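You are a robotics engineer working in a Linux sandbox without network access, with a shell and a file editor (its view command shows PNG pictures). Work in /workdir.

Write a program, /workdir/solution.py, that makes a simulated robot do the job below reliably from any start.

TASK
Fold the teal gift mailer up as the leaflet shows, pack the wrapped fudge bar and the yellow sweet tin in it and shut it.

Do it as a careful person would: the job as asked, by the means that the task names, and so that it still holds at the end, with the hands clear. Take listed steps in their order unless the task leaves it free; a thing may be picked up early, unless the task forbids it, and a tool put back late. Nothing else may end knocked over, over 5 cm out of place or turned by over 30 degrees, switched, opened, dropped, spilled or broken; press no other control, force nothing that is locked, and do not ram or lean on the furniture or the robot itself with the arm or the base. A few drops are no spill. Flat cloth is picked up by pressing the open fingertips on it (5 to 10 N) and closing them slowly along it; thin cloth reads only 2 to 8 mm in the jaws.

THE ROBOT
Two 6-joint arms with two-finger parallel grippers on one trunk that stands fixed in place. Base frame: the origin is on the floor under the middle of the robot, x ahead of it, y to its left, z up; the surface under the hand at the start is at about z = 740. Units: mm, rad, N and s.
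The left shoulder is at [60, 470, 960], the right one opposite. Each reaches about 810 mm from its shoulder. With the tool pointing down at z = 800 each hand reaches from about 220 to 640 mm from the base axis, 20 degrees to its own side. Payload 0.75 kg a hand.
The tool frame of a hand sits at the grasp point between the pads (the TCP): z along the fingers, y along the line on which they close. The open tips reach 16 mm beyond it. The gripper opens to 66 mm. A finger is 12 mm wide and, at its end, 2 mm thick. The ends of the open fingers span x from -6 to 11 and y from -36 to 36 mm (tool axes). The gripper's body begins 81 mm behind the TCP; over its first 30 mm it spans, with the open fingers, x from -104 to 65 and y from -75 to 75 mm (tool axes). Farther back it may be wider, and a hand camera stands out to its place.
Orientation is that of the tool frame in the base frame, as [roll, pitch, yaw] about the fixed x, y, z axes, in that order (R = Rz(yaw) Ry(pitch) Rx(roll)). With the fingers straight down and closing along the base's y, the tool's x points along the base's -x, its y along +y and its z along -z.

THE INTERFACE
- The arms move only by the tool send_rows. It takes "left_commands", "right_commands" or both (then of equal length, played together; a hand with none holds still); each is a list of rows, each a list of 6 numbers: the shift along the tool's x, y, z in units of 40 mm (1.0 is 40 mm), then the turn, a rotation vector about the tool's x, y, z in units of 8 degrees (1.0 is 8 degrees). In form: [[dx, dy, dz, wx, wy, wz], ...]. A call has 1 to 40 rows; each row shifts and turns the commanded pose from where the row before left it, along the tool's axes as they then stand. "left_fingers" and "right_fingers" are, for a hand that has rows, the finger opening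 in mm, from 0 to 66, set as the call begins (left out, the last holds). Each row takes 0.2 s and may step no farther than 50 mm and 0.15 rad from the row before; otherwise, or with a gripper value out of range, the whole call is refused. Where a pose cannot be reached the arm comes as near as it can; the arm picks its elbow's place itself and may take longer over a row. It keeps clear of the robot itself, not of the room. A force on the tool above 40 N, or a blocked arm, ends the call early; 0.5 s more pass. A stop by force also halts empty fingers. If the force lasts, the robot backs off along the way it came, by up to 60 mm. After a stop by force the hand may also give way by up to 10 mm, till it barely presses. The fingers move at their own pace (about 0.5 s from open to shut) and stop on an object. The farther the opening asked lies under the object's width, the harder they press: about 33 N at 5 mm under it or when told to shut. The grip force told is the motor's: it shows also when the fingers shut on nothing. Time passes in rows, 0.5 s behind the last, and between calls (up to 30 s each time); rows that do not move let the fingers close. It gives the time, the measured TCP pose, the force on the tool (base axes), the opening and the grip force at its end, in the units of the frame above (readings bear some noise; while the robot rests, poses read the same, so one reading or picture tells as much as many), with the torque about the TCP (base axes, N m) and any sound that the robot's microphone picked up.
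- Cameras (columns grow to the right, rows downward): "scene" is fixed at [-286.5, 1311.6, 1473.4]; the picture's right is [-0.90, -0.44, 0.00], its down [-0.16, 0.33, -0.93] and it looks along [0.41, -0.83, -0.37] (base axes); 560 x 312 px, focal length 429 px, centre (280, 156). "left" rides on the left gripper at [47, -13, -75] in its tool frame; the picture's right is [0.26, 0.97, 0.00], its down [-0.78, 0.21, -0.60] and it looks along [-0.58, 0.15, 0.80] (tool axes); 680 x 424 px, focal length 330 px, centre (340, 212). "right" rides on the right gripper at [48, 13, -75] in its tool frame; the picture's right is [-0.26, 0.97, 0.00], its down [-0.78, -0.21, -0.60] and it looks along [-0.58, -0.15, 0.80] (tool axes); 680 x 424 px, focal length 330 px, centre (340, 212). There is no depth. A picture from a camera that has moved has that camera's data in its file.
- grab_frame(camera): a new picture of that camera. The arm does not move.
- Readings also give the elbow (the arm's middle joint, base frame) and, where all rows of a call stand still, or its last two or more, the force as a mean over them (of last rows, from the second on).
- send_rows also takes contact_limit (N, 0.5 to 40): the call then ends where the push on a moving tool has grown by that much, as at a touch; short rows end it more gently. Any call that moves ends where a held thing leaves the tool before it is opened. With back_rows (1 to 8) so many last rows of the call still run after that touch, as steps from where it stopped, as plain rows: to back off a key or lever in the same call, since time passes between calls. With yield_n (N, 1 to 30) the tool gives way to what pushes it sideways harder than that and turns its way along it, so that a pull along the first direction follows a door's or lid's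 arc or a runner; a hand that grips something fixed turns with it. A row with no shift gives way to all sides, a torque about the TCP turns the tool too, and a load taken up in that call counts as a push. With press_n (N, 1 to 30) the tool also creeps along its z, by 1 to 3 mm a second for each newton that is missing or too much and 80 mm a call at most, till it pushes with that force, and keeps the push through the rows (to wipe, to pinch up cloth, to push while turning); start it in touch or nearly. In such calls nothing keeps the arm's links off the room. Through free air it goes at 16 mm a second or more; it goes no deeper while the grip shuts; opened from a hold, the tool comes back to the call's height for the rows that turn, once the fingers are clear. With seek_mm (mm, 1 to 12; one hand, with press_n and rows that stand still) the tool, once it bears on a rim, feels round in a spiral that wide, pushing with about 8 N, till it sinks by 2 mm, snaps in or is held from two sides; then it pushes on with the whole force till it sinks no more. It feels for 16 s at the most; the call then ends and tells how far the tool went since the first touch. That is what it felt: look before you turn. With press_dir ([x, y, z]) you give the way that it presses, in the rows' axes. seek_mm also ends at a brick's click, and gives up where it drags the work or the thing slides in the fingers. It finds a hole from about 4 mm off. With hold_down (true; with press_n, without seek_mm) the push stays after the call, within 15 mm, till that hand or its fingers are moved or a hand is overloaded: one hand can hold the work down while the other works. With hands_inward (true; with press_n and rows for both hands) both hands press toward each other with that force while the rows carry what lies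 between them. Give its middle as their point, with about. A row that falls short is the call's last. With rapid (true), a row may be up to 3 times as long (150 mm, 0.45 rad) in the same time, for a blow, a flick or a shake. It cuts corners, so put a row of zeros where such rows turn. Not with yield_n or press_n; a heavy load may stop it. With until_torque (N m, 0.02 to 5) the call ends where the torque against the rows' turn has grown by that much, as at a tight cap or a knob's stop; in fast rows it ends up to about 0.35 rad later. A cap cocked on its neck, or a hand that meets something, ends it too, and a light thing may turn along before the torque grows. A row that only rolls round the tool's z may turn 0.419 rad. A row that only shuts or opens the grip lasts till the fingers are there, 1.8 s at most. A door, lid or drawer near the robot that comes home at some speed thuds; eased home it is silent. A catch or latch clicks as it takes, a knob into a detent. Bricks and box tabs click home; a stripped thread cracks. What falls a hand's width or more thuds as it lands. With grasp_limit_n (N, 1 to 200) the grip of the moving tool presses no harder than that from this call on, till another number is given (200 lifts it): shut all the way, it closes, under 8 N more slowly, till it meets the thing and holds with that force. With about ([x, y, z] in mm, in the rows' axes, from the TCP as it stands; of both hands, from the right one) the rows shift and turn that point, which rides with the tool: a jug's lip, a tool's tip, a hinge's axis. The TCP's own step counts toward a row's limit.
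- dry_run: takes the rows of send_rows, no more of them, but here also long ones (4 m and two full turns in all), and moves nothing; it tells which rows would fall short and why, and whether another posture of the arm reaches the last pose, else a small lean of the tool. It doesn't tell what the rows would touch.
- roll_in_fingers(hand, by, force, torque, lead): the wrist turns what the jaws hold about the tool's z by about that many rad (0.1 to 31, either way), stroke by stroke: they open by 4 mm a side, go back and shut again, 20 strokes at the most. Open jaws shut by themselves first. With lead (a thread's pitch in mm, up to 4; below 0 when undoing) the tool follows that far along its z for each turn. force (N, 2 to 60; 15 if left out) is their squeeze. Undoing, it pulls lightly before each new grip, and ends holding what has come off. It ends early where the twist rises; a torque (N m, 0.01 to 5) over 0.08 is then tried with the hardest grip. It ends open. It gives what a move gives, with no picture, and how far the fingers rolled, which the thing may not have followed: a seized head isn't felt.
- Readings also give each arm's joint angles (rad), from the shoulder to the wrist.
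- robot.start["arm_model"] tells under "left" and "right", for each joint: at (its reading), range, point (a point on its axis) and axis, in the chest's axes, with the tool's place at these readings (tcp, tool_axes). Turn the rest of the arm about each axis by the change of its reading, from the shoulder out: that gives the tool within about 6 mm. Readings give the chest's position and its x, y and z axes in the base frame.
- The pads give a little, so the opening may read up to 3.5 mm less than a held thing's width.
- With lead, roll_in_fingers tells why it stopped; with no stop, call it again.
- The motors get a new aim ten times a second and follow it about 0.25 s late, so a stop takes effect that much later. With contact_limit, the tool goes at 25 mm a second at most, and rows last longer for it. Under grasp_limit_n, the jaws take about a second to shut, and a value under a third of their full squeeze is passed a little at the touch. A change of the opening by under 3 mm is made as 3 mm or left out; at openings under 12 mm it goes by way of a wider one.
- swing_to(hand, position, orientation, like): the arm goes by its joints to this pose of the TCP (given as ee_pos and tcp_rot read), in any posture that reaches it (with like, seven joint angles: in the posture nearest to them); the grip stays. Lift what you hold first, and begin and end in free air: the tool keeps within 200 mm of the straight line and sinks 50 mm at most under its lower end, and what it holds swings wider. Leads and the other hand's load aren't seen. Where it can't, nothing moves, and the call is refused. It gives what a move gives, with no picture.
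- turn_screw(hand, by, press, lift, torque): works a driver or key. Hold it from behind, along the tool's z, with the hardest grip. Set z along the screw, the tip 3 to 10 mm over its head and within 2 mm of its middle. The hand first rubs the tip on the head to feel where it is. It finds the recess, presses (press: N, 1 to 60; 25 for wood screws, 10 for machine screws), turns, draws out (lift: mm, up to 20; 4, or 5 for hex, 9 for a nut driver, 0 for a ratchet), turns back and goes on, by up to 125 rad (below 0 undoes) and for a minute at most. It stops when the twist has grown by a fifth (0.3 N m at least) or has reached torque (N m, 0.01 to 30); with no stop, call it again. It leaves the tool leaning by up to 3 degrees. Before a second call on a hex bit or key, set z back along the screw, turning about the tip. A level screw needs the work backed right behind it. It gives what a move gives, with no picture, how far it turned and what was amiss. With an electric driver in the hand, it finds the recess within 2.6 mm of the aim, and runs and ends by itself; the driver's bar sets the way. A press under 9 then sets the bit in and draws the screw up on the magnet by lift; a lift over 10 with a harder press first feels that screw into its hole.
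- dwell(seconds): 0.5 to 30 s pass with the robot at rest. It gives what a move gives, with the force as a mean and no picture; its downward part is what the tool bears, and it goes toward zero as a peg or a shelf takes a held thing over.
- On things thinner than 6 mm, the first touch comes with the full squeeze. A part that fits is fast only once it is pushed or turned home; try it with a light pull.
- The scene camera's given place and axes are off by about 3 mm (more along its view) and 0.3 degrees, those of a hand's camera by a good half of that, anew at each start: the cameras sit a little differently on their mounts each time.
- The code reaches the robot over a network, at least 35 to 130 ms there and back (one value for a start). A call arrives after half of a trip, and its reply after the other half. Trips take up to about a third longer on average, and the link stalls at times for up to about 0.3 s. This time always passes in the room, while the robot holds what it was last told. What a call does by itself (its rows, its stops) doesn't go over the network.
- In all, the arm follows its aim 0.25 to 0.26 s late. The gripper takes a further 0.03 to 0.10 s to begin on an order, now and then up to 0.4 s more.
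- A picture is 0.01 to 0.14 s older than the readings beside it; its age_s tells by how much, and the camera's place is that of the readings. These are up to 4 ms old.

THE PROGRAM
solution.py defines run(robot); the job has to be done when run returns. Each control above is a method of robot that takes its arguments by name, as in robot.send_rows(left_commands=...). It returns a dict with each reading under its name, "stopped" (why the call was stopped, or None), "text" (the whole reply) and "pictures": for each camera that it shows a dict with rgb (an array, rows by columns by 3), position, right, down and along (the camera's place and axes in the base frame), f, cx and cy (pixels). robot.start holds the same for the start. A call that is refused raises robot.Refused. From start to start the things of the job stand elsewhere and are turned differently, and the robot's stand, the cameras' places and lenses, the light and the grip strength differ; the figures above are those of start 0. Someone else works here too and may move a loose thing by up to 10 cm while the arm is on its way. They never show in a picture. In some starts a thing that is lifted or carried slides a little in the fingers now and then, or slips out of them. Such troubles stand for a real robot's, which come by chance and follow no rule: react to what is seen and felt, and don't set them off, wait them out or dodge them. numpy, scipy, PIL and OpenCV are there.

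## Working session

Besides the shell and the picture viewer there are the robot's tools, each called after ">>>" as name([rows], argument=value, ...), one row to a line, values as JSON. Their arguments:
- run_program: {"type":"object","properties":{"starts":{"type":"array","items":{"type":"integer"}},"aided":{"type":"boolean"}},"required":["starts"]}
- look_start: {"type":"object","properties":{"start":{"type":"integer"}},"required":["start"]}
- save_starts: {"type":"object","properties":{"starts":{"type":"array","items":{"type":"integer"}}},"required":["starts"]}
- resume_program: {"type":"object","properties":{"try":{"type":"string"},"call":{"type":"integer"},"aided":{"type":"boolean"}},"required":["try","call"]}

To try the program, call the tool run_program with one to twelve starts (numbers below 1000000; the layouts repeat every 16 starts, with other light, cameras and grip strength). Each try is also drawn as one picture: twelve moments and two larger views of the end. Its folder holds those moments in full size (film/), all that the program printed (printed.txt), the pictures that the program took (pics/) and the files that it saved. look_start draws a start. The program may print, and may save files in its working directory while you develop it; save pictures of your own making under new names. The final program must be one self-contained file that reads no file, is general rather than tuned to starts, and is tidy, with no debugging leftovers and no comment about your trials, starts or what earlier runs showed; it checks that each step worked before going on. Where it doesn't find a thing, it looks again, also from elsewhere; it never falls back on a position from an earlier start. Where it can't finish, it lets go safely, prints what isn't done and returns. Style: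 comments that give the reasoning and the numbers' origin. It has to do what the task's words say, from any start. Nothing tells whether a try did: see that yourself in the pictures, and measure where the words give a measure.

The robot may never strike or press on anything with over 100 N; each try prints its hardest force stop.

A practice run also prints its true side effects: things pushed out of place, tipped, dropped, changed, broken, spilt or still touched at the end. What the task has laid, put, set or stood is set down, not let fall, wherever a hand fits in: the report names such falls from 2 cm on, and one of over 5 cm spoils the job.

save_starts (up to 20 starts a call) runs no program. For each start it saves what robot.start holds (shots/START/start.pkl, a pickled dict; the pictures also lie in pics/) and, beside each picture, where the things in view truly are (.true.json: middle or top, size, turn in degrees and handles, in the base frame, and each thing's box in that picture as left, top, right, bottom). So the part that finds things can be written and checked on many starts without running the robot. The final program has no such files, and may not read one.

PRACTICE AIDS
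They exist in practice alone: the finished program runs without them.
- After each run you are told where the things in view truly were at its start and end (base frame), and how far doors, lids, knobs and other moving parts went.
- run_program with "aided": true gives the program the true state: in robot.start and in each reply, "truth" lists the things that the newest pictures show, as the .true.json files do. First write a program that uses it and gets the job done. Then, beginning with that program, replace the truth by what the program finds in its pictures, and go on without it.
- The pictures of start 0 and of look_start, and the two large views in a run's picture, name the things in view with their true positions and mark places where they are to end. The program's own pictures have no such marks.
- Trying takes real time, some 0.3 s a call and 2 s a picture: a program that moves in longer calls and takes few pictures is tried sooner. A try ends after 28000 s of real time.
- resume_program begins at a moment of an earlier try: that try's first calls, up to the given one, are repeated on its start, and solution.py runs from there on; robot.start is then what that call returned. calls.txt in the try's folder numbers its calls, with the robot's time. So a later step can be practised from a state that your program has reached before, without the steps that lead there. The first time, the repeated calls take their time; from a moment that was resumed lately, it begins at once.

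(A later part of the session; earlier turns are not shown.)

>>> run_program(starts=[102,101,105,106], aided=true)

```text
start 102: the program ran to its end; ended at 1293 s after 584 calls; force stops 0; side effects: none; picture: runs/065_start102/film.png
truly, at the start (base frame, mm): teal gift mailer middle [368.0, -170.0, 741.0], turned -88.0 degrees; wrapped fudge bar middle [337.0, 178.0, 749.0], turned -28.0 degrees; teal gift mailer inside top [372.0, -170.0, 743.0], turned -88.0 degrees; yellow sweet tin middle [469.0, 84.0, 749.0], turned 2.0 degrees; teal gift mailer right back ear middle [454.0, -277.0, 741.0], turned to 0.0 degrees (shut 90.0, open 0.0); teal gift mailer right outer wall middle [372.0, -289.0, 741.0], turned to -0.0 degrees (shut 90.0, open 0.0); teal gift mailer right wall top middle [373.0, -323.0, 741.0], turned to 0.0 degrees (shut 90.0, open 0.0); teal gift mailer right inner wall middle [373.0, -356.0, 741.0], turned to 0.0 degrees (shut 90.0, open 0.0); teal gift mailer right lid wing middle [538.0, -265.0, 741.0], turned to 0.0 degrees (shut 90.0, open 0.0); teal gift mailer back wall middle [453.0, -168.0, 741.0], turned to -0.0 degrees (shut 90.0, open 0.0); teal gift mailer right front ear middle [289.0, -281.0, 741.0], turned to -0.0 degrees (shut 90.0, open 0.0); teal gift mailer lid middle [535.0, -166.0, 741.0], turned to -0.0 degrees (shut 90.0, open 0.0); teal gift mailer front wall middle [285.0, -173.0, 741.0], turned to 0.0 degrees (shut 90.0, open 0.0); leaflet middle [525.0, -539.0, 873.0], turned -96.0 degrees; teal gift mailer tuck flap middle [613.0, -164.0, 741.0], turned to -0.0 degrees (shut 90.0, open 0.0); teal gift mailer left back ear middle [448.0, -60.0, 741.0], turned to 0.0 degrees (shut 90.0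, open 0.0)
truly, at the end (base frame, mm): teal gift mailer left wall top middle [383.0, 168.0, 803.0], turned to 89.6 degrees (shut 90.0, open 0.0); teal gift mailer left lid wing middle [384.0, 155.0, 779.0], turned to 103.3 degrees (shut 90.0, open 0.0); teal gift mailer left outer wall middle [383.0, 171.0, 772.0], turned to 89.5 degrees (shut 90.0, open 0.0); teal gift mailer lid middle [383.0, 83.0, 800.0], turned to 91.4 degrees (shut 90.0, open 0.0); teal gift mailer front wall middle [328.0, 83.0, 772.0], turned to 89.3 degrees (shut 90.0, open 0.0); teal gift mailer tuck flap middle [331.0, 83.0, 771.0], turned to 88.2 degrees (shut 90.0, open 0.0); teal gift mailer back wall middle [435.0, 82.0, 772.0], turned to 91.1 degrees (shut 90.0, open 0.0); teal gift mailer right wall top middle [382.0, -2.0, 803.0], turned to 89.2 degrees (shut 90.0, open 0.0); leaflet middle [526.0, -539.0, 873.0], turned -96.0 degrees; teal gift mailer right inner wall middle [382.0, 2.0, 773.0], turned to 90.1 degrees (shut 90.0, open 0.0); teal gift mailer right outer wall middle [382.0, -6.0, 772.0], turned to 89.5 degrees (shut 90.0, open 0.0)
truly, parts that move: teal gift mailer right back ear turns from 90 (shut) to 0 (open) degrees: 0 at the start, -35.3 to 156.9 on the way, 89.5 at the end; teal gift mailer right outer wall turns from 90 (shut) to 0 (open) degrees: -0 at the start, -0 to 90.4 on the way, 89.5 at the end; teal gift mailer right wall top turns from 90 (shut) to 0 (open) degrees: 0 at the start, 0 to 98.8 on the way, 89.2 at the end; teal gift mailer right inner wall turns from 90 (shut) to 0 (open) degrees: 0 at the start, -0.1 to 115.8 on the way, 90.1 at the end; teal gift mailer right lid wing turns from 90 (shut) to 0 (open) degrees: 0 at the start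, -1.3 to 172 on the way, 90.8 at the end; teal gift mailer back wall turns from 90 (shut) to 0 (open) degrees: -0 at the start, -0 to 150.8 on the way, 91.1 at the end; teal gift mailer right front ear turns from 90 (shut) to 0 (open) degrees: -0 at the start, -46.2 to 156.6 on the way, 89.5 at the end; teal gift mailer lid turns from 90 (shut) to 0 (open) degrees: -0 at the start, -56.1 to 91.5 on the way, 91.4 at the end
done {'lT': 90, 'lFE': 90, 'lW': 103, 'lO': 90, 'lI': 90, 'LID': 91, 'lBE': 90, 'FW': 89, 'TF': 88, 'BW': 91, 'rT': 89}
tries 19 trouble 5

start 101: the program ran to its end; ended at 1060 s after 457 calls; force stops 0; side effects: none; picture: runs/065_start101/film.png
truly, at the start (base frame, mm): teal gift mailer middle [304.0, -176.0, 741.0], turned -82.0 degrees; wrapped fudge bar middle [360.0, 157.0, 749.0], turned -10.0 degrees; yellow sweet tin middle [486.0, 172.0, 749.0], turned 43.0 degrees; teal gift mailer back wall middle [387.0, -165.0, 741.0], turned to -0.0 degrees (shut 90.0, open 0.0); teal gift mailer right back ear middle [400.0, -273.0, 741.0], turned to 0.0 degrees (shut 90.0, open 0.0); teal gift mailer lid middle [469.0, -155.0, 741.0], turned to -0.0 degrees (shut 90.0, open 0.0); teal gift mailer right lid wing middle [482.0, -253.0, 741.0], turned to 0.0 degrees (shut 90.0, open 0.0); teal gift mailer right outer wall middle [319.0, -294.0, 741.0], turned to -0.0 degrees (shut 90.0, open 0.0); teal gift mailer left back ear middle [371.0, -58.0, 741.0], turned to 0.0 degrees (shut 90.0, open 0.0); teal gift mailer right wall top middle [324.0, -328.0, 741.0], turned to 0.0 degrees (shut 90.0, open 0.0); teal gift mailer left inner wall middle [279.0, 8.0, 741.0], turned to 0.0 degrees (shut 90.0, open 0.0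); teal gift mailer left lid wing middle [456.0, -56.0, 741.0], turned to 0.0 degrees (shut 90.0, open 0.0); teal gift mailer tuck flap middle [547.0, -144.0, 741.0], turned to -0.0 degrees (shut 90.0, open 0.0); teal gift mailer front wall middle [221.0, -187.0, 741.0], turned to 0.0 degrees (shut 90.0, open 0.0); teal gift mailer left wall top middle [284.0, -25.0, 741.0], turned to 0.0 degrees (shut 90.0, open 0.0); teal gift mailer left outer wall middle [288.0, -59.0, 741.0], turned to -0.0 degrees (shut 90.0, open 0.0)
truly, at the end (base frame, mm): teal gift mailer middle [380.0, 83.0, 741.0], turned -92.0 degrees; teal gift mailer left wall top middle [382.0, 168.0, 803.0], turned to 86.0 degrees (shut 90.0, open 0.0); teal gift mailer left lid wing middle [383.0, 155.0, 778.0], turned to 103.1 degrees (shut 90.0, open 0.0); teal gift mailer left outer wall middle [382.0, 172.0, 772.0], turned to 89.6 degrees (shut 90.0, open 0.0); teal gift mailer left inner wall middle [382.0, 165.0, 773.0], turned to 93.3 degrees (shut 90.0, open 0.0); teal gift mailer lid middle [380.0, 83.0, 800.0], turned to 91.3 degrees (shut 90.0, open 0.0); teal gift mailer front wall middle [326.0, 85.0, 772.0], turned to 89.2 degrees (shut 90.0, open 0.0); teal gift mailer tuck flap middle [329.0, 85.0, 771.0], turned to 88.3 degrees (shut 90.0, open 0.0); teal gift mailer back wall middle [433.0, 82.0, 772.0], turned to 91.2 degrees (shut 90.0, open 0.0); teal gift mailer right wall top middle [377.0, -2.0, 802.0], turned to 93.3 degrees (shut 90.0, open 0.0); teal gift mailer right inner wall middle [377.0, 2.0, 772.0], turned to 86.0 degrees (shut 90.0, open 0.0); teal gift mailer right outer wall middle [377.0, -5.0, 772.0], turned to 89.6 degrees (shut 90.0, open 0.0); leaflet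 middle [587.0, -600.0, 873.0], turned -94.0 degrees
truly, parts that move: teal gift mailer back wall turns from 90 (shut) to 0 (open) degrees: -0 at the start, -0 to 149.4 on the way, 91.2 at the end; teal gift mailer right back ear turns from 90 (shut) to 0 (open) degrees: 0 at the start, -30.5 to 150.3 on the way, 89.5 at the end; teal gift mailer lid turns from 90 (shut) to 0 (open) degrees: -0 at the start, -56.5 to 91.4 on the way, 91.3 at the end; teal gift mailer right lid wing turns from 90 (shut) to 0 (open) degrees: 0 at the start, 0 to 172 on the way, 90.9 at the end; teal gift mailer right outer wall turns from 90 (shut) to 0 (open) degrees: -0 at the start, -0 to 90.4 on the way, 89.6 at the end; teal gift mailer left back ear turns from 90 (shut) to 0 (open) degrees: 0 at the start, -30.5 to 155.5 on the way, 89.5 at the end; teal gift mailer right wall top turns from 90 (shut) to 0 (open) degrees: 0 at the start, -0.1 to 95 on the way, 93.3 at the end; teal gift mailer left inner wall turns from 90 (shut) to 0 (open) degrees: 0 at the start, -0.1 to 116.8 on the way, 93.3 at the end
done {'lT': 86, 'lFE': 90, 'lW': 103, 'lO': 90, 'lI': 93, 'LID': 91, 'lBE': 90, 'FW': 89, 'TF': 88, 'BW': 91, 'rT': 93, 'rW': 91}
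tries 18 trouble 0

start 105: the program ran to its end; ended at 1143 s after 516 calls; force stops 0; side effects: none; picture: runs/065_start105/film.png
truly, at the start (base frame, mm): teal gift mailer middle [316.0, -120.0, 741.0], turned -73.0 degrees; wrapped fudge bar middle [336.0, 177.0, 749.0], turned 16.0 degrees; teal gift mailer inside top [320.0, -119.0, 743.0], turned -73.0 degrees; yellow sweet tin middle [525.0, 184.0, 749.0], turned 1.0 degrees; teal gift mailer left lid wing middle [446.0, 24.0, 741.0], turned to 0.0 degrees (shut 90.0, open 0.0); teal gift mailer left back ear middle [363.0, 8.0, 741.0], turned to 0.0 degrees (shut 90.0, open 0.0); teal gift mailer left inner wall middle [261.0, 58.0, 741.0], turned to 0.0 degrees (shut 90.0, open 0.0); teal gift mailer left wall top middle [271.0, 26.0, 741.0], turned to 0.0 degrees (shut 90.0, open 0.0); teal gift mailer left outer wall middle [281.0, -6.0, 741.0], turned to -0.0 degrees (shut 90.0, open 0.0); teal gift mailer front wall middle [236.0, -145.0, 741.0], turned to 0.0 degrees (shut 90.0, open 0.0); teal gift mailer lid middle [475.0, -71.0, 741.0], turned to -0.0 degrees (shut 90.0, open 0.0); teal gift mailer back wall middle [396.0, -96.0, 741.0], turned to -0.0 degrees (shut 90.0, open 0.0); teal gift mailer right outer wall middle [351.0, -234.0, 741.0], turned to -0.0 degrees (shut 90.0, open 0.0); teal gift mailer right front ear middle [269.0, -248.0, 741.0], turned to -0.0 degrees (shut 90.0, open 0.0); teal gift mailer right back ear middle [427.0, -200.0, 741.0], turned to 0.0 degrees (shut 90.0, open 0.0); teal gift mailer right wall top middle [361.0, -266.0, 741.0], turned to 0.0 degrees (shut 90.0, open 0.0)
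truly, at the end (base frame, mm): teal gift mailer left wall top middle [392.0, 171.0, 803.0], turned to 88.7 degrees (shut 90.0, open 0.0); teal gift mailer left lid wing middle [392.0, 158.0, 778.0], turned to 101.8 degrees (shut 90.0, open 0.0); teal gift mailer left outer wall middle [392.0, 174.0, 772.0], turned to 89.5 degrees (shut 90.0, open 0.0); teal gift mailer lid middle [389.0, 85.0, 800.0], turned to 91.3 degrees (shut 90.0, open 0.0); teal gift mailer front wall middle [335.0, 87.0, 772.0], turned to 89.2 degrees (shut 90.0, open 0.0); teal gift mailer tuck flap middle [338.0, 87.0, 771.0], turned to 88.3 degrees (shut 90.0, open 0.0); teal gift mailer back wall middle [442.0, 84.0, 772.0], turned to 91.2 degrees (shut 90.0, open 0.0); teal gift mailer right wall top middle [387.0, 0.0, 803.0], turned to 89.5 degrees (shut 90.0, open 0.0); teal gift mailer right inner wall middle [387.0, 4.0, 773.0], turned to 89.8 degrees (shut 90.0, open 0.0); teal gift mailer right outer wall middle [386.0, -3.0, 772.0], turned to 89.5 degrees (shut 90.0, open 0.0); leaflet middle [621.0, -547.0, 873.0], turned -98.0 degrees
truly, parts that move: teal gift mailer left lid wing turns from 90 (shut) to 0 (open) degrees: 0 at the start, -14.9 to 172 on the way, 101.8 at the end; teal gift mailer left back ear turns from 90 (shut) to 0 (open) degrees: 0 at the start, -41.3 to 157.1 on the way, 89.5 at the end; teal gift mailer left inner wall turns from 90 (shut) to 0 (open) degrees: 0 at the start, -0.1 to 118 on the way, 90.6 at the end; teal gift mailer left wall top turns from 90 (shut) to 0 (open) degrees: 0 at the start, -0.1 to 99.7 on the way, 88.7 at the end; teal gift mailer left outer wall turns from 90 (shut) to 0 (open) degrees: -0 at the start, -0.1 to 90.4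 on the way, 89.5 at the end; teal gift mailer front wall turns from 90 (shut) to 0 (open) degrees: 0 at the start, 0 to 151.6 on the way, 89.2 at the end; teal gift mailer lid turns from 90 (shut) to 0 (open) degrees: -0 at the start, -55.5 to 91.3 on the way, 91.3 at the end; teal gift mailer back wall turns from 90 (shut) to 0 (open) degrees: -0 at the start, -0 to 152.4 on the way, 91.2 at the end
done {'lT': 89, 'lFE': 90, 'lW': 102, 'lO': 90, 'lI': 91, 'LID': 91, 'lBE': 90, 'FW': 89, 'TF': 88, 'BW': 91, 'rT': 90, 'rW': 90}
tries 18 trouble 3

start 106: the program ran to its end; ended at 1135 s after 499 calls; force stops 1, the hardest at 40 N; side effects: none; picture: runs/065_start106/film.png
truly, at the start (base frame, mm): teal gift mailer middle [269.0, -87.0, 741.0], turned -93.0 degrees; wrapped fudge bar middle [333.0, 211.0, 749.0], turned 22.0 degrees; teal gift mailer inside top [273.0, -87.0, 743.0], turned -93.0 degrees; yellow sweet tin middle [429.0, 111.0, 749.0], turned 6.0 degrees; teal gift mailer back wall middle [353.0, -91.0, 741.0], turned to -0.0 degrees (shut 90.0, open 0.0); teal gift mailer right back ear middle [347.0, -199.0, 741.0], turned to 0.0 degrees (shut 90.0, open 0.0); teal gift mailer left inner wall middle [277.0, 99.0, 741.0], turned to 0.0 degrees (shut 90.0, open 0.0); teal gift mailer right outer wall middle [264.0, -206.0, 741.0], turned to -0.0 degrees (shut 90.0, open 0.0); teal gift mailer lid middle [435.0, -94.0, 741.0], turned to -0.0 degrees (shut 90.0, open 0.0); teal gift mailer right lid wing middle [431.0, -193.0, 741.0], turned to 0.0 degrees (shut 90.0, open 0.0); teal gift mailer right wall top middle [262.0, -239.0, 741.0], turned to 0.0 degrees (shut 90.0, open 0.0); teal gift mailer left wall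 top middle [276.0, 66.0, 741.0], turned to 0.0 degrees (shut 90.0, open 0.0); teal gift mailer front wall middle [185.0, -83.0, 741.0], turned to -0.0 degrees (shut 90.0, open 0.0); teal gift mailer right inner wall middle [261.0, -273.0, 741.0], turned to 0.0 degrees (shut 90.0, open 0.0); teal gift mailer left back ear middle [356.0, 18.0, 741.0], turned to 0.0 degrees (shut 90.0, open 0.0); teal gift mailer right front ear middle [182.0, -191.0, 741.0], turned to -0.0 degrees (shut 90.0, open 0.0)
truly, at the end (base frame, mm): teal gift mailer middle [388.0, 89.0, 741.0], turned -97.0 degrees; teal gift mailer left wall top middle [398.0, 174.0, 803.0], turned to 86.7 degrees (shut 90.0, open 0.0); teal gift mailer left lid wing middle [397.0, 161.0, 778.0], turned to 103.2 degrees (shut 90.0, open 0.0); teal gift mailer lid middle [388.0, 89.0, 800.0], turned to 91.3 degrees (shut 90.0, open 0.0); teal gift mailer left outer wall middle [398.0, 177.0, 772.0], turned to 89.6 degrees (shut 90.0, open 0.0); teal gift mailer left inner wall middle [397.0, 170.0, 773.0], turned to 92.6 degrees (shut 90.0, open 0.0); teal gift mailer front wall middle [334.0, 95.0, 772.0], turned to 89.2 degrees (shut 90.0, open 0.0); teal gift mailer tuck flap middle [337.0, 95.0, 771.0], turned to 88.2 degrees (shut 90.0, open 0.0); teal gift mailer right wall top middle [378.0, 5.0, 803.0], turned to 89.1 degrees (shut 90.0, open 0.0); teal gift mailer back wall middle [441.0, 83.0, 772.0], turned to 91.2 degrees (shut 90.0, open 0.0); teal gift mailer right inner wall middle [379.0, 8.0, 773.0], turned to 90.2 degrees (shut 90.0, open 0.0); teal gift mailer right outer wall middle [378.0, 1.0, 772.0], turned to 89.5 degrees (shut 90.0, open 0.0); leaflet middle [579.0, -583.0, 873.0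], turned -79.0 degrees
truly, parts that move: teal gift mailer back wall turns from 90 (shut) to 0 (open) degrees: -0 at the start, -0.1 to 150.2 on the way, 91.2 at the end; teal gift mailer right back ear turns from 90 (shut) to 0 (open) degrees: 0 at the start, -33.1 to 155.5 on the way, 89.5 at the end; teal gift mailer left inner wall turns from 90 (shut) to 0 (open) degrees: 0 at the start, 0 to 115.8 on the way, 92.6 at the end; teal gift mailer right outer wall turns from 90 (shut) to 0 (open) degrees: -0 at the start, -0 to 90.5 on the way, 89.5 at the end; teal gift mailer lid turns from 90 (shut) to 0 (open) degrees: -0 at the start, -54.5 to 91.4 on the way, 91.3 at the end; teal gift mailer right lid wing turns from 90 (shut) to 0 (open) degrees: 0 at the start, 0 to 172 on the way, 91 at the end; teal gift mailer right wall top turns from 90 (shut) to 0 (open) degrees: 0 at the start, -0.3 to 96.2 on the way, 89.1 at the end; teal gift mailer left wall top turns from 90 (shut) to 0 (open) degrees: 0 at the start, -0.1 to 99.6 on the way, 86.7 at the end
done {'lT': 87, 'lFE': 90, 'lW': 103, 'LID': 91, 'lO': 90, 'lI': 93, 'FW': 89, 'TF': 88, 'lBE': 90, 'rT': 89, 'BW': 91, 'rW': 91}
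tries 20 trouble 1
```

```bash
cd /workdir && grep -a "STOP\|FAIL\|TROUBLE\|==" runs/065_start10{2,5,6}/log.txt | cut -d/ -f2- | cut -c1-160; sed -n '/mark 6/,$p' runs/065_start102/log.txt | cut -c1-200
```

```text
065_start102/log.txt:   STOP 77 stopped in row 3 (left hand): the held thing left the tool; the commanded pose is now the measured one
065_start102/log.txt:TROUBLE the fudge bar is not in the fingers
065_start102/log.txt:   STOP 93 stopped in row 3 (left hand): the held thing left the tool; the commanded pose is now the measured one
065_start102/log.txt:TROUBLE the fudge bar is not in the fingers
065_start102/log.txt:   STOP 107 stopped in row 3 (left hand): the held thing left the tool; the commanded pose is now the measured one
065_start102/log.txt:TROUBLE the fudge bar is not in the fingers
065_start102/log.txt:TROUBLE the fudge bar is no longer where it was
065_start102/log.txt:   STOP 132 stopped in row 4 (left hand): the held thing left the tool; the commanded pose is now the measured one
065_start102/log.txt:TROUBLE the fudge bar is not in the fingers
065_start102/log.txt:== bending the tuck flap
065_start102/log.txt:== raising the back wall
065_start102/log.txt:== bending the front wall
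065_start102/log.txt:== creasing the back wall
065_start102/log.txt:== creasing the back wall
065_start102/log.txt:== raising the front wall
065_start102/log.txt:== folding the left front ear
065_start102/log.txt:== folding the left back ear
065_start102/log.txt:== folding the right front ear
065_start102/log.txt:== folding the right back ear
065_start102/log.txt:== standing the back wall up
065_start102/log.txt:== raising the right wall
065_start102/log.txt:== locking the right wall
065_start102/log.txt:   STOP 394 stopped in row 1 (right hand): the held thing left the tool; the commanded pose is now the measured one
065_start102/log.txt:== raising the left wall
065_start102/log.txt:== locking the left wall
065_start102/log.txt:   STOP 446 stopped in row 1 (left hand): the held thing left the tool; the commanded pose is now the measured one
065_start102/log.txt:== opening the lid
065_start102/log.txt:== folding the tuck flap
065_start102/log.txt:== folding the wings
065_start102/log.txt:== shutting the lid
065_start102/log.txt:   STOP 563 stopped in row 5 (left hand): the held thing left the tool; the commanded pose is now the measured one
065_start105/log.txt:   STOP 60 stopped in row 9 (left hand): the held thing left the tool; the commanded pose is now the measured one
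065_start105/log.txt:TROUBLE the tin is not in the fingers
065_start105/log.txt:TROUBLE a hand was held up on its way
065_start105/log.txt:== bending the tuck flap
065_start105/log.txt:== raising the back wall
065_start105/log.txt:== bending the front wall
065_start105/log.txt:== creasing the back wall
065_start105/log.txt:== raising the front wall
065_start105/log.txt:== folding the left front ear
065_start105/log.txt:== folding the left back ear
065_start105/log.txt:== folding the right front ear
065_start105/log.txt:== folding the right back ear
065_start105/log.txt:== standing the back wall up
065_start105/log.txt:== raising the right wall
065_start105/log.txt:== locking the right wall
065_start105/log.txt:   STOP 297 stopped in row 8 (right hand): the held thing left the tool; the commanded pose is now the measured one
065_start105/log.txt:== raising the left wall
065_start105/log.txt:== locking the left wall
065_start105/log.txt:== opening the lid
065_start105/log.txt:TROUBLE the fudge bar is not in the fingers
065_start105/log.txt:== folding the tuck flap
065_start105/log.txt:== folding the wings
065_start105/log.txt:== shutting the lid
065_start106/log.txt:== bending the tuck flap
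065_start106/log.txt:== raising the back wall
065_start106/log.txt:== bending the front wall
065_start106/log.txt:== bending the front wall
065_start106/log.txt:   STOP 162 stopped in row 13 (right hand): the force on the tool passed its limit at 40 N (the readings are from after the stop); the comm
065_start106/log.txt:TROUBLE the move was stopped by a force
065_start106/log.txt:== bending the front wall
065_start106/log.txt:== creasing the back wall
065_start106/log.txt:== raising the front wall
065_start106/log.txt:== folding the left front ear
065_start106/log.txt:== folding the left back ear
065_start106/log.txt:== folding the right front ear
065_start106/log.txt:== folding the right back ear
065_start106/log.txt:== standing the back wall up
065_start106/log.txt:== raising the right wall
065_start106/log.txt:== locking the right wall
065_start106/log.txt:   STOP 308 stopped in row 4 (right hand): the held thing left the tool; the commanded pose is now the measured one
065_start106/log.txt:   STOP 311 stopped in row 1 (right hand): the held thing left the tool; the commanded pose is now the measured one
065_start106/log.txt:   STOP 313 stopped in row 2 (right hand): the held thing left the tool; the commanded pose is now the measured one
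065_start106/log.txt:== raising the left wall
065_start106/log.txt:== locking the left wall
065_start106/log.txt:   STOP 360 stopped in row 6 (left hand): the held thing left the tool; the commanded pose is now the measured one
065_start106/log.txt:   STOP 362 stopped in row 1 (left hand): the held thing left the tool; the commanded pose is now the measured one
065_start106/log.txt:== opening the lid
065_start106/log.txt:== folding the tuck flap
065_start106/log.txt:== folding the wings
065_start106/log.txt:== shutting the lid
mark 6 514
== folding the tuck flap
517 seen 1 0.000 x 371(+2) y 90(+1) yaw -6(-1) lFE 84(-6)
519 take_lid.place:4 r[ 78 -51 115] e[0 1 1] |  | 372,88,-5
520 take_lid.pinch:5 o1.8 r[ 78 -51 114] e[0 1 0] |  | 370,88,-6
521 take_lid:6 o1.8 r[ 48 -51 120] e[1 1 0] | BW 90 LID 3 | 371,88,-6
523 seen 1 0.000 x 370(+2) y 90(-0) yaw -6(-0) LID 2(-0)
525 fold_tuck.place:7 o49.7 l[ 37  51 198] e[-2 -1 -2] |  | 371,88,-6
526 fold_tuck.place:7 o49.7 l[ 39  51 198] e[-1 -1 -3] |  | 371,88,-6
527 fold_tuck.place:7 o49.7 l[ 40  52 200] e[ 0  0 -1] |  | 371,88,-6
528 fold_tuck.pinch:8 o1.8 l[ 40  52 201] e[1 0 1] |  | 371,88,-6 tilt 1
529 fold_tuck:9 o1.8 l[ 29  52 138] e[1 0 3] | LID 4 TF 143 lW -13 | 372,88,-6
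530 fold_tuck:10 o1.8 l[ 14  52 169] e[2 0 1] | TF 83 lW -1 | 372,88,-6
531 fold_tuck:11 o29.7 l[ -7 143 169] e[ 1 -2 -1] | LID 3 TF 74 | 372,88,-6 tilt 1
533 seen 1 0.000 x 370(+2) y 87(-3) yaw -6(-0) TF 73(-1)
mark folding the tuck flap 533
== folding the wings
535 fold_wing.place:11 l[104 109 124] e[-2 -3  0] | LID 2 | 372,88,-6 tilt 2
536 fold_wing.place:11 l[106 109 124] e[ 0 -4  0] |  | 372,88,-6 tilt 2
537 fold_wing.place:11 l[106 111 123] e[ 0 -1 -1] |  | 372,88,-6 tilt 2
538 fold_wing:12 l[ 50  53 122] e[-1  2  0] | lW 129 | 372,88,-6 tilt 2
539 fold_wing:13 o5.2 l[ 50  52 122] e[0 0 2] | lW 172 | 374,87,-6 tilt 2
540 drop_lid:6 r[ 48 -49 124] e[1 0 4] |  | 373,87,-5 tilt 1
541 drop_lid:7 r[  51 -144  119] e[ 1  1 -1] |  | 373,87,-5 tilt 1
543 seen 1 0.000 x 372(+2) y 89(+1) yaw -4(+0) lFE 83(-7) lW 173(+1)?
545 seen 2 0.000 x 371(+1) y 88(+1) yaw -4(+0) lFE 83(-7) lW 174(+2)?
547 fold_wing.place:11 r[ 107 -113  123] e[ 1  0 -1] |  | 373,86,-4
548 fold_wing:12 r[ 52 -54 122] e[-1  0 -1] | rW 126 | 375,86,-3
549 fold_wing:13 o5.2 r[ 53 -54 121] e[ 4 -2  1] | rW 172 | 377,86,-2
550 drop_lid:6 l[ 52  51 118] e[ 2  3 -2] r[ 51 -53 118] e[ 2 -1 -1] | LID -6 lW 121 rW 120 | 377,87,-3
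551 drop_lid:7 l[ 49 145 120] e[0 1 0] r[  51 -144  119] e[1 0 0] | lW 104 rW 91 | 377,87,-3
554 seen 1 0.000 x 378(+3) y 87(-1) yaw -3(+0) FW 85(-4) LID -0(+6) lFE 83(-7) lW 106(+2) rW 92(+1)
mark folding the wings 554
== shutting the lid
557 press.place:2 r[  0 -85  76] e[0 1 1] |  | 377,87,-3
558 shut.press:28 r[ -9 -98  39] e[0 1 1] |  | 377,87,-3
559 shut.place:29 l[ 40  15 172] e[2 0 2] |  | 377,87,-3
560 shut.place:29 l[ 40  15 171] e[2 0 1] |  | 377,87,-3
561 shut.place:29 l[ 39  15 169] e[ 0  0 -1] | TF 75 | 377,87,-3
562 shut:30 l[-17  17 128] e[0 2 2] | LID 21 TF 97 | 362,87,3
   STOP 563 stopped in row 5 (left hand): the held thing left the tool; the commanded pose is now the measured one
564 shut:32 o39.9 l[-10  13 119] e[-2 -2  4] | LID 35 TF 115 | 375,83,2
565 shut:35 o39.5 l[-23  13  97] e[-1 -2  3] | LID 54 | 376,83,2
566 shut:35 o40.6 l[-25  14  88] e[ 0 -1  5] | LID 60 | 377,83,1
567 shut:35 o40.2 l[-28  13  76] e[-2 -2  2] | LID 72 TF 104 | 381,83,0
568 shut:35 o39.9 l[-28  13  71] e[-3 -2  2] | LID 78 TF 100 | 383,82,-1
569 shut:38 o47.9 l[-30  16  77] e[3 1 2] |  | 383,82,-1
570 shut:38 o47.9 l[-31  16  78] e[7 1 5] | LID 79 TF 99 | 382,83,0
571 shut:38 o47.2 l[-30  16  78] e[ 8  1 11] |  | 382,83,0
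572 shut:39 o47.2 l[-30  16  77] e[11 -4 22] | LID 81 TF 98 lW 105 | 382,83,0
573 shut.let_go:40 o47.9 l[-30  19 105] e[ 0  3 -2] | lW 103 | 382,83,0
574 shut.let_go:41 r[-12 -97 110] e[-2  1  0] |  | 382,83,0
577 press_lid:4 l[-39   4  60] e[ 7 -4 13] | LID 92 TF 88 | 382,83,0
578 press_lid.let_go:5 l[-39   7 128] e[ 0  3 -2] |  | 382,83,0
580 seen 1 0.000 x 383(+2) y 81(-3) yaw -0(+0) LID 88(-3) TF 88(-0)? lFE 82(-8)
582 seen 2 0.000 x 382(+2) y 82(-2) yaw -0(+0) LID 88(-3) TF 87(-1) lFE 82(-8)
mark shutting the lid 582
584 end |  | 382,83,0
```

```bash
cd /workdir && ls runs/064_start102/pics | grep png | tail -32 | tr '\n' ' '; cat src/g_sight.py src/e_model.py; sed -n 1,60p src/c_blank.py
```

```text
538_left.png 540_left.png 542_left.png 544_left.png 557_left.png 560_left.png 563_right.png 569_left.png 578_left.png 589_right.png 591_right.png 602_left.png 605_right.png 612_left.png 620_right.png 622_right.png 631_left.png 634_right.png 642_left.png 650_right.png 652_right.png 661_left.png 663_left.png 667_right.png 674_left.png 683_right.png 685_right.png 695_left.png 698_right.png 704_left.png 713_right.png 725_left.png 

# ---------------------------------------------------------------- seeing the half-folded mailer
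# The hinged model is laid over a picture and moved till its outline lies on the teal card's.
# Its state is x, y, yaw and the angle of each hinge.

def panel_rims(step=4.0):
    """Points along all panels' outlines, the outward direction at each, and its panel's number."""
    rows = []
    for k, (_, _, _, outline) in enumerate(PANELS.values()):
        turn = np.sign(np.cross(outline, np.roll(outline, -1, 0))[:, 2].sum())
        for a, b in zip(outline, np.roll(outline, -1, 0)):
            along = unit(b - a)
            rows += [(*a + along * u, *np.cross(along, UP) * turn, k)
                     for u in np.arange(2, np.linalg.norm(b - a) - 1.9, step)]
    rows = np.array(rows)
    return rows[:, :3], rows[:, 3:6], rows[:, 6].astype(int)


def carried_by(name):
    return [name] + carried_by(PANELS[name][0]) if name else []


RIM, RIM_OUT, RIM_PANEL = panel_rims()
CORNERS = np.vstack([panel[3] for panel in PANELS.values()])
CORNER_PANEL = np.repeat(np.arange(len(PANELS)), [len(panel[3]) for panel in PANELS.values()])
CREASE, CREASE_AXIS = np.array([(crease, np.cross(out, UP)) for _, crease, out, _ in PANELS.values()]).swapaxes(0, 1)
MOVES = np.array([[hinge in carried_by(name) for hinge in HINGES] for name in PANELS])
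CAMERA_SPREAD = np.full(6, 1.0)      # what calibration leaves of a camera's error, in the units of nudged()
POOR_FIT = 0.03                      # share of unexplained pixels; a true fit leaves under 0.01


def state_of(box):
    return np.r_[box.pose.p[:2], box.pose.yaw(), [box.angles[name] for name in HINGES]]


def mailer_of(x):
    return Mailer(flat(*x[:3]), dict(zip(HINGES, x[3:])))


def on_faces(points, panel, frames, eye):
    """Where points of the blank's middle plane lie on the face that their panel turns to the eye."""
    p, R = frames
    side = np.sign(((eye - p) * R[:, :, 2]).sum(1) - CARD / 2)
    return np.einsum("nij,nj->ni", R[panel], points) + (p + R[:, :, 2] * side[:, None] * CARD / 2)[panel]


def at_pixels(image, uv, outside=0):
    return cv2.remap(image, np.atleast_2d(uv.astype("f4")).reshape(len(uv), -1, 2), None, cv2.INTER_LINEAR,
                     borderValue=outside).reshape(uv.shape[:-1] + image.shape[2:])


class View:
    """What a camera sees, or would see, from one pose; both grippers hide part of it."""

    def __init__(self, pic, camera, fingers, other):
        self.pic, self.camera, self.hidden = pic, camera, fingers.astype("u1")
        centres, radii = other
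        for uv, depth, radius in zip(*project(centres, camera, pic), radii):
            if depth > radius:
                cv2.circle(self.hidden, uv.astype(int).tolist(), int(pic["f"] * (radius + 4) / depth), 1, -1)

    def develop(self):
        """Sort the picture into card, clearly not card, and too dark or hidden to tell."""
        self.soft = cv2.GaussianBlur(self.pic["rgb"].astype("f4"), (0, 0), 0.9)
        teal, bright, seen = tealness(self.soft), self.soft.max(-1), self.hidden == 0
        self.card, self.clear = (teal > 0.22) & (bright > 22) & seen, (teal < 0.04) & (bright > 50) & seen
        self.votes = cv2.resize(self.clear.astype("f4") - self.card, None, fx=0.25, fy=0.25, interpolation=cv2.INTER_AREA)
        return self

    def shadow(self, frames, camera, shrink=1):
        """The pixels that the model covers."""
        uv = project(on_faces(CORNERS, CORNER_PANEL, frames, camera.p), camera, self.pic)[0]
        uv = np.clip(((uv + 0.5) / shrink - 0.5) * 16, -1e5, 1e5).astype("i4")
        mask = np.zeros(np.array(self.hidden.shape) // shrink, "u1")
        for k in range(len(PANELS)):
            cv2.fillPoly(mask, [uv[CORNER_PANEL == k]], 1, shift=4)
        return mask

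    def mismatch(self, frames):
        """Pixels of background under the model, less those of card."""
        return 16 * float(self.votes[self.shadow(frames, self.camera, 4) > 0].sum())

    def outline(self, frames, camera):
        """The rim points on the model's outline: pixel, outward direction, and how far each
        moves that way for a unit of each number of the state and of the camera's nudge."""
        p, R = frames
        points = on_faces(RIM, RIM_PANEL, frames, camera.p)
        outward = np.einsum("nij,nj->ni", R[RIM_PANEL], RIM_OUT)
        uv, depth = project(points, camera, self.pic)
        along = project(points + np.cross(outward, R[RIM_PANEL, :, 2]), camera, self.pic)[0] - uv
        across = along[:, ::-1] * (1, -1) / np.maximum(np.linalg.norm(along, axis=1), 1e-6)[:, None]
        across *= np.sign(((project(points + outward, camera, self.pic)[0] - uv) * across).sum(1))[:, None]
        line = uv[:, None] + across[:, None] * vec(-4, -2, 2.5, 5)[:, None]
        keep = (at_pixels(self.shadow(frames, camera), line) == (1, 1, 0, 0)).all(1)
        keep &= ~at_pixels(self.hidden, line, 1).any(1) & (depth > 50)
        points, uv, depth, across, panel = (a[keep] for a in (points, uv, depth, across, RIM_PANEL))
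        middle = (self.pic["cx"], self.pic["cy"])
        pull = np.c_[across * self.pic["f"], -(across * (uv - middle)).sum(1)] @ camera.R.T / depth[:, None]
        moment = np.cross(points, pull)
        axes, creases = np.einsum("nij,nj->ni", R, CREASE_AXIS), np.einsum("nij,nj->ni", R, CREASE) + p
        axes[0], creases[0] = UP, p[0]
        turns = np.radians(moment @ axes.T + pull @ np.cross(creases, axes).T)
        turns[:, 1:] *= MOVES[panel]
        return uv, across, np.c_[pull[:, :2], turns], -np.c_[pull, np.cross(points - camera.p, pull) / 300]

    def offsets(self, uv, across, reach):
        """How far outward from each pixel the card truly ends; nan where no end is seen within reach."""
        ticks = np.arange(-reach - 3, reach + 3.01, 0.5)
        grid = uv[:, None] + across[:, None] * ticks[:, None]
        line = at_pixels(self.soft, grid)
        teal, colour = tealness(line), line[..., 1:].mean(-1) - line[..., 0]
        # an end: the colour falls most steeply here, with card 3 px before and none 3 px after
        fall = colour[:, 4:-8] - colour[:, 8:-4]
        ends = (teal[:, :-12] > 0.2) & (teal[:, 12:] < 0.06) & (at_pixels(self.hidden, grid, 1)[:, 12:] == 0)
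        peak = ends & (fall >= np.roll(fall, 1, 1)) & (fall > np.roll(fall, -1, 1)) & (fall > 10)
        peak[:, [0, -1]] = False
        best = np.argmin(np.where(peak, np.abs(ticks[6:-6]) - fall / 40, np.inf), 1)
        return np.where(peak.any(1), ticks[6:-6][best], np.nan)


def refine(views, x, prior, spread, reaches):
    """Gauss-Newton steps that lay the outline on the edges seen. Returns the state, the cameras and its spread."""
    size, x = len(x), np.r_[x, np.zeros(6 * len(views))]
    prior, spread = np.r_[prior, np.zeros(6 * len(views))], np.r_[spread, np.tile(CAMERA_SPREAD, len(views))]
    for reach in reaches:
        frames, knowledge, pull = mailer_of(x).frames(), np.diag(spread ** -2), (prior - x) / spread ** 2
        for i, view in enumerate(views):
            own = np.r_[:size, size + 6 * i:size + 6 * i + 6]
            uv, across, by_state, by_camera = view.outline(frames, nudged(view.camera, x[own[size:]]))
            off = view.offsets(uv, across, reach) if len(uv) else np.zeros(0)
            jac, off = np.c_[by_state, by_camera][np.isfinite(off)], off[np.isfinite(off)]
            # errors along one edge go together, so each point counts as 2.5 px; far ones count less
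            weight = 1 / 2.5 ** 2 / (1 + (3 * off / reach) ** 2)
            knowledge[np.ix_(own, own)] += jac.T * weight @ jac
            pull[own] += jac.T * weight @ off
        x = x + np.linalg.solve(knowledge, pull)
    cameras = [nudged(view.camera, nudge) for view, nudge in zip(views, x[size:].reshape(-1, 6))]
    return x[:size], cameras, np.linalg.inv(knowledge)[:size, :size]


def unexplained(views, x, cameras):
    """The share of pixels that speak against a state, leaving out a seam of 3 px along its outline."""
    frames, seam, wrong, right = mailer_of(x).frames(), np.ones((7, 7), "u1"), 0, 1
    for view, camera in zip(views, cameras):
        mask = view.shadow(frames, camera)
        labels = ndi.label(view.card)[0]
        joined = np.isin(labels, np.unique(labels[mask > 0])) & view.card       # not the leaflet's drawings
        solid = cv2.morphologyEx(view.clear.astype("u1"), cv2.MORPH_OPEN, seam)    # nor cut edges and slots
        packed = flat(*x[:3]) @ np.mgrid[-50:51:100, -75:76:150, 0:23:22].reshape(3, -1).T      # nor what is packed
        cv2.fillConvexPoly(solid, cv2.convexHull(project(packed, camera, view.pic)[0].astype("i4")), 0)
        wrong += (cv2.erode(mask, seam) & solid).sum() + (joined & (cv2.dilate(mask, seam) == 0)).sum()
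        right += (view.card & (mask > 0)).sum()
    return wrong / (wrong + right)


def fit_mailer(views, guesses, spread):
    """The state that best explains the views, from guesses at it; the first is the likeliest.

    Returns the share of unexplained pixels, the state and its covariance.
    """
    def mismatch(x):
        frames = mailer_of(x).frames()
        return sum(view.mismatch(frames) for view in views)

    def descend(x):
        for size in (16, 8, 4):
            for k in np.flatnonzero(spread > 4).tolist() * 2:
                x = min((x + np.eye(len(x))[k] * size * u * (0.4 if k == 2 else 1) for u in (0, -1, 1)),
                        key=lambda y: mismatch(y) + 20 * (((y - guesses[0]) / spread) ** 2).sum())
        return x

    def polish(x):
        prior = x if np.hypot(*(x - guesses[0])[:2]) > 40 else guesses[0]
        x, cameras, doubt = refine(views, x, prior, spread, (12, 12, 8, 6, 4, 3, 3))
        return unexplained(views, x, cameras), x, doubt

    best = polish(guesses[0])
    if best[0] > 0.004:                # less than one ear's worth
        rivals = [polish(descend(x)) for x in guesses]
        best = min([best] + rivals, key=lambda found: found[0] + 0.002 * (found is not best))
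    if best[0] > POOR_FIT:             # someone may have moved it, by up to 10 cm
        shifts = np.mgrid[-120:121:30, -120:121:30, -40:41:20].reshape(3, -1).T
        seeds = sorted((guesses[0] + np.pad(d, (0, len(HINGES))) for d in shifts), key=mismatch)
        best = min([best] + [polish(descend(x)) for x in seeds[:3]], key=lambda found: found[0])
    return best


def best_view(rig, hand, doubt, wanted, rival, tried):
    """A new pose whose picture would leave the least doubt about the wanted numbers of the state.

    Card in front of card shows no outline, so it must also tell the model from a rival state.
    """
    frames, other, pic = rig.box.frames(), body(rig.other(hand)), dict(hand.lens, hand=hand, opening=66)
    corners = on_faces(CORNERS, CORNER_PANEL, frames, rig.box.pose.p)
    target, fingers, options = (corners.min(0) + corners.max(0)) / 2, finger_mask(pic), []
    for yaw in np.arange(-110, 31, 35) * hand.side:
        for pitch, roll in (-15, 0), (10, -25), (10, 25), (10, 0), (35, 0):
            pose = viewpoint(hand, target, rz(yaw) @ ry(pitch) @ rx(roll) @ DOWN, 310)      # the blank just fits in
            pose.p[0] = max(pose.p[0], 215)                                                # off the robot's chest
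            q = hand.solve(pose)[0]
            camera = hand.camera(q)
            if has_room(rig, hand, pose, 25) and all(np.linalg.norm(camera.p - eye) > 60 for eye in tried):
                view = View(pic, camera, fingers, other)
                jac = np.hstack(view.outline(frames, camera)[2:]) / 2.5
                knowledge = jac.T @ jac + block_diag(np.linalg.inv(doubt), np.diag(CAMERA_SPREAD ** -2))
                unsure = np.log(np.diag(np.linalg.inv(knowledge))[wanted] + 0.5).sum()
                differs = view.shadow(frames, camera, 4) != view.shadow(rival, camera, 4)
                telling = min(16 * (differs & (view.hidden[::4, ::4] == 0)).sum(), 1500)    # pixels; half an ear is plenty
                options.append((unsure - telling / 300 + np.abs(q - hand.aim).max() / 4, pose))
    if not options:
        raise Failed("the %s hand has no view of the mailer" % hand.name)
    return min(options, key=lambda option: option[0])[1]


def take_view(rig, hand):
    other, pic = rig.other(hand), rig.look(hand)
    return View(pic, hand.camera(pic["q"]), finger_mask(pic), balls(other, other.q, other.opening)).develop()


def inspect(rig, hand, expected=None, likely=True):
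    """Look at the mailer after a step that should have brought some panels to the expected angles.

    Updates the model and returns its angles. Without likely, the step was cut short.
    """
    hand = rig.other(hand) if hand.holds else hand
    expected, other = expected or {}, rig.other(hand)
    before, after = state_of(rig.box), state_of(rig.box.folded(expected))
    changed = [3 + HINGES.index(name) for name in expected]
    # A step shoves the mailer by some 15 mm; a folded panel creeps by a few degrees, a flat one stays flat.
    spread = np.r_[15, 15, 8, np.where(np.abs(after[3:]) < 0.5, 0.3, 3)]
    spread[changed] = 15
    guesses = [after, (after + before) / 2, before][::1 if likely else -1] if expected else [after]
    rig.box, rival = mailer_of(guesses[0]), mailer_of(guesses[-1]).frames()
    if not other.holds:
        attempt(rig, lambda: travel(rig, {other: parked(other)}))
    views, tried, doubt = [], [], np.diag(spread ** 2)
    for _ in range(6):
        pose = best_view(rig, hand, doubt, [0, 1, 2] + changed, rival, tried)
        tried.append(hand.camera(hand.solve(pose)[0]).p)
        if not attempt(rig, lambda: travel(rig, {hand: pose}, {hand: 66}, rest=3)):
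            continue
        views = views[-1:] + [take_view(rig, hand)]        # older ones may be from before it was moved
        wrong, x, doubt = fit_mailer(views, guesses, spread)
        if wrong > POOR_FIT:
            doubt = np.diag(spread ** 2)
            continue
        rig.box, sure = mailer_of(x), np.sqrt(np.diag(doubt))
        if len(views) > 1 or (sure[:3].max() < 2.5 and (sure[changed] < 5).all()):
            return rig.box.angles
    raise Failed("the mailer could not be made out")


# ---------------------------------------------------------------- the mailer as hinged panels
# Creases and outlines are measured in rectified pictures of the flat blank. A side panel's name
# carries its side: 1 is left, -1 is right.

WALL, SIDE, EAR = 53.5, 88.3, 85.0       # creases of front and back wall (x), side walls and ears (y)
HEIGHT, LID = 60.7, 103.5                # from the floor's crease to the lid's, and on to the tuck flap's
WING = 76.7                              # creases of the lid's wings (y)


def make_panels():
    """name: (parent, a point of the crease, the direction away from it, outline), all on the flat blank."""
    def whole(half):
        return half + [(x, -y) for x, y in half[::-1]]

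    panels = {
        "floor": (None, (0, 0), (1, 0), whole([(WALL, SIDE), (-WALL, SIDE)])),
        "front": ("floor", (-WALL, 0), (-1, 0), whole([(-WALL, EAR), (-114.2, EAR), (-114.2, 10), (-107, 7), (-104, 1)])),
        "back": ("floor", (WALL, 0), (1, 0), whole([(114.2, EAR), (WALL, EAR)])),
        "lid": ("back", (114.2, 0), (1, 0), whole([(217.7, WING), (114.2, WING)])),
        "tuck": ("lid", (217.7, 0), (1, 0),
                 whole([(272, 50), (270.3, 58), (265.6, 65.1), (258.4, 69.8), (250, 71.5), (217.7, 71.5)])),
    }
    ear = [(56.5, EAR), (112, EAR), (111, 109), (97.5, 133), (60, 133), (56.5, 129)]
    sides = {
        "outer": ("floor", SIDE, [(-54.3, SIDE), (54.3, SIDE), (54.3, 149.3), (-54.3, 149.3)]),
        "top": ("outer", 149.3, [(-50.3, 149.3), (50.3, 149.3), (50.3, 156.1), (-50.3, 156.1)]),
        "inner": ("top", 156.1, [(-50.3, 156.1), (50.3, 156.1), (48, 215), (-48, 215)]),
        "front ear": ("front", EAR, [(-x, y) for x, y in ear]),
        "back ear": ("back", EAR, ear),
        "wing": ("lid", WING, [(117.5, WING), (211.5, WING), (194, 128), (161.5, 128), (150, 120.5), (140, 113),
                               (130, 103), (122, 91), (118, 80)]),
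    }
    for side in (1, -1):
        for name, (parent, crease, outline) in sides.items():
            panels[name, side] = (parent if parent in panels else (parent, side), (0, side * crease), (0, side),
                                  [(x, side * y) for x, y in outline])
    return {name: (parent, vec(*point, CARD / 2), vec(*out, 0), np.array([(x, y, CARD / 2) for x, y in outline]))
            for name, (parent, point, out, outline) in panels.items()}


PANELS = make_panels()
HINGES = list(PANELS)[1:]


class Mailer:
    """Where the mailer stands, and how far each panel is folded up from its parent (degrees)."""

    def __init__(self, pose, angles=None):
        self.pose = pose
        self.angles = dict.fromkeys(HINGES, 0.0)
        self.angles.update(angles or {})

    def folded(self, angles):
        return Mailer(self.pose, {**self.angles, **angles})

    def frame(self, name):
        """The pose that takes a panel's points on the flat blank to where they are now."""
        parent = PANELS[name][0]
        return self.frame(parent) @ self.hinge(name) if parent else self.pose

    def frames(self):
        """The frames of all panels, as arrays of origins and of axes."""
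        found = {"floor": self.pose}
        for name in HINGES:
            found[name] = found[PANELS[name][0]] @ self.hinge(name)
        return np.array([f.p for f in found.values()]), np.array([f.R for f in found.values()])

    def hinge(self, name):
        _, crease, out, _ = PANELS[name]
        turn = rot(vec(out[1], -out[0], 0) * np.radians(self.angles[name]))
        return Pose(crease - turn @ crease, turn)

    def on(self, name, radius, along=0.0, off=0.0):
        """A point of a panel: so far from its crease, along the crease's x or y, and off its outer face."""
        _, crease, out, _ = PANELS[name]
        return self.frame(name) @ (crease + out * radius + np.abs(np.cross(out, UP)) * along - UP * (off + CARD / 2))


# ---------------------------------------------------------------- the flat blank
# The mailer's frame: origin under the middle of its floor, x toward the lid, y to the left.

CARD = 2.8       # its thickness, as the jaws and the pictures tell it
# Left half of the blank's outline in mm, measured in rectified pictures.
HALF_OUTLINE = np.array([
    (272, 0), (272, 50), (270.3, 58), (265.6, 65.1), (258.4, 69.8), (250, 71.5), (218.5, 71.5), (218.5, 76.7),
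    (211.5, 76.7), (194, 128), (161.5, 128), (150, 120.5), (140, 113), (130, 103), (122, 91), (118, 80),
    (117.5, 76.7), (114.2, 76.7), (114.2, 85), (112, 85), (111, 109), (97.5, 133), (60, 133), (56.5, 129),
    (56.5, 85), (54.3, 85), (54.3, 149.3), (50.3, 149.3), (50.3, 156), (48, 215), (-48, 215), (-50.3, 156),
    (-50.3, 149.3), (-54.3, 149.3), (-54.3, 85), (-56.5, 85), (-56.5, 129), (-60, 133), (-97.5, 133),
    (-111, 109), (-112, 85), (-114.2, 85), (-114.2, 10), (-107, 7), (-104, 0)], float)
OUTLINE = np.vstack([HALF_OUTLINE, (HALF_OUTLINE * (1, -1))[-2:0:-1]])


def tealness(rgb):
    """About 0.5 on the card and -0.2 on the wood, whatever the light."""
    f = rgb.astype("f4") + 6
    return (f[..., 1] + f[..., 2] - 2 * f[..., 0]) / f.sum(-1)


def project(points, camera, pic):
    """Pixels (array indices) and depths of points, for a camera pose in their frame."""
    c = (np.asarray(points, float) - camera.p) @ camera.R
    depth = np.maximum(c[..., 2:], 1.0)
    return c[..., :2] / depth * pic["f"] + (pic["cx"] - 0.5, pic["cy"] - 0.5), c[..., 2]


def rays(pixels, pic):
    uv = (np.asarray(pixels, float) + 0.5 - (pic["cx"], pic["cy"])) / pic["f"]
    return np.c_[uv, np.ones(len(uv))]


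def on_plane(directions, camera, height):
    """Where a camera's rays meet a level plane."""
    d = directions @ camera.R.T
    return camera.p + d * ((height - camera.p[2]) / np.minimum(d[:, 2], -0.05))[:, None]


def pixels_of(mask, most):
    v, u = np.nonzero(mask)
    pick = np.linspace(0, len(u) - 1, min(most, len(u))).astype(int)
    return np.c_[u[pick], v[pick]]


def finger_corners(sign, opening):
    """Corners of a finger's hull in the tool frame, measured with the other hand's camera."""
    out = []
    for z, x0, x1, y0, y1 in ((16, -2, 8.5, 0, 1.5), (-40, -19, 22, 3.5, 22), (-68, -28, 32, 5, 27)):
        out += [(x, sign * (opening / 2 + y), z) for x in (x0, x1) for y in (y0, y1)]
    return np.array(out)


def finger_mask(pic, margin=9):
    """Where a hand camera's own fingers hide the view."""
    mask = np.zeros(pic.get("size") or pic["rgb"].shape[:2], "u1")
    if "hand" in pic:
        for sign in (1, -1):
```

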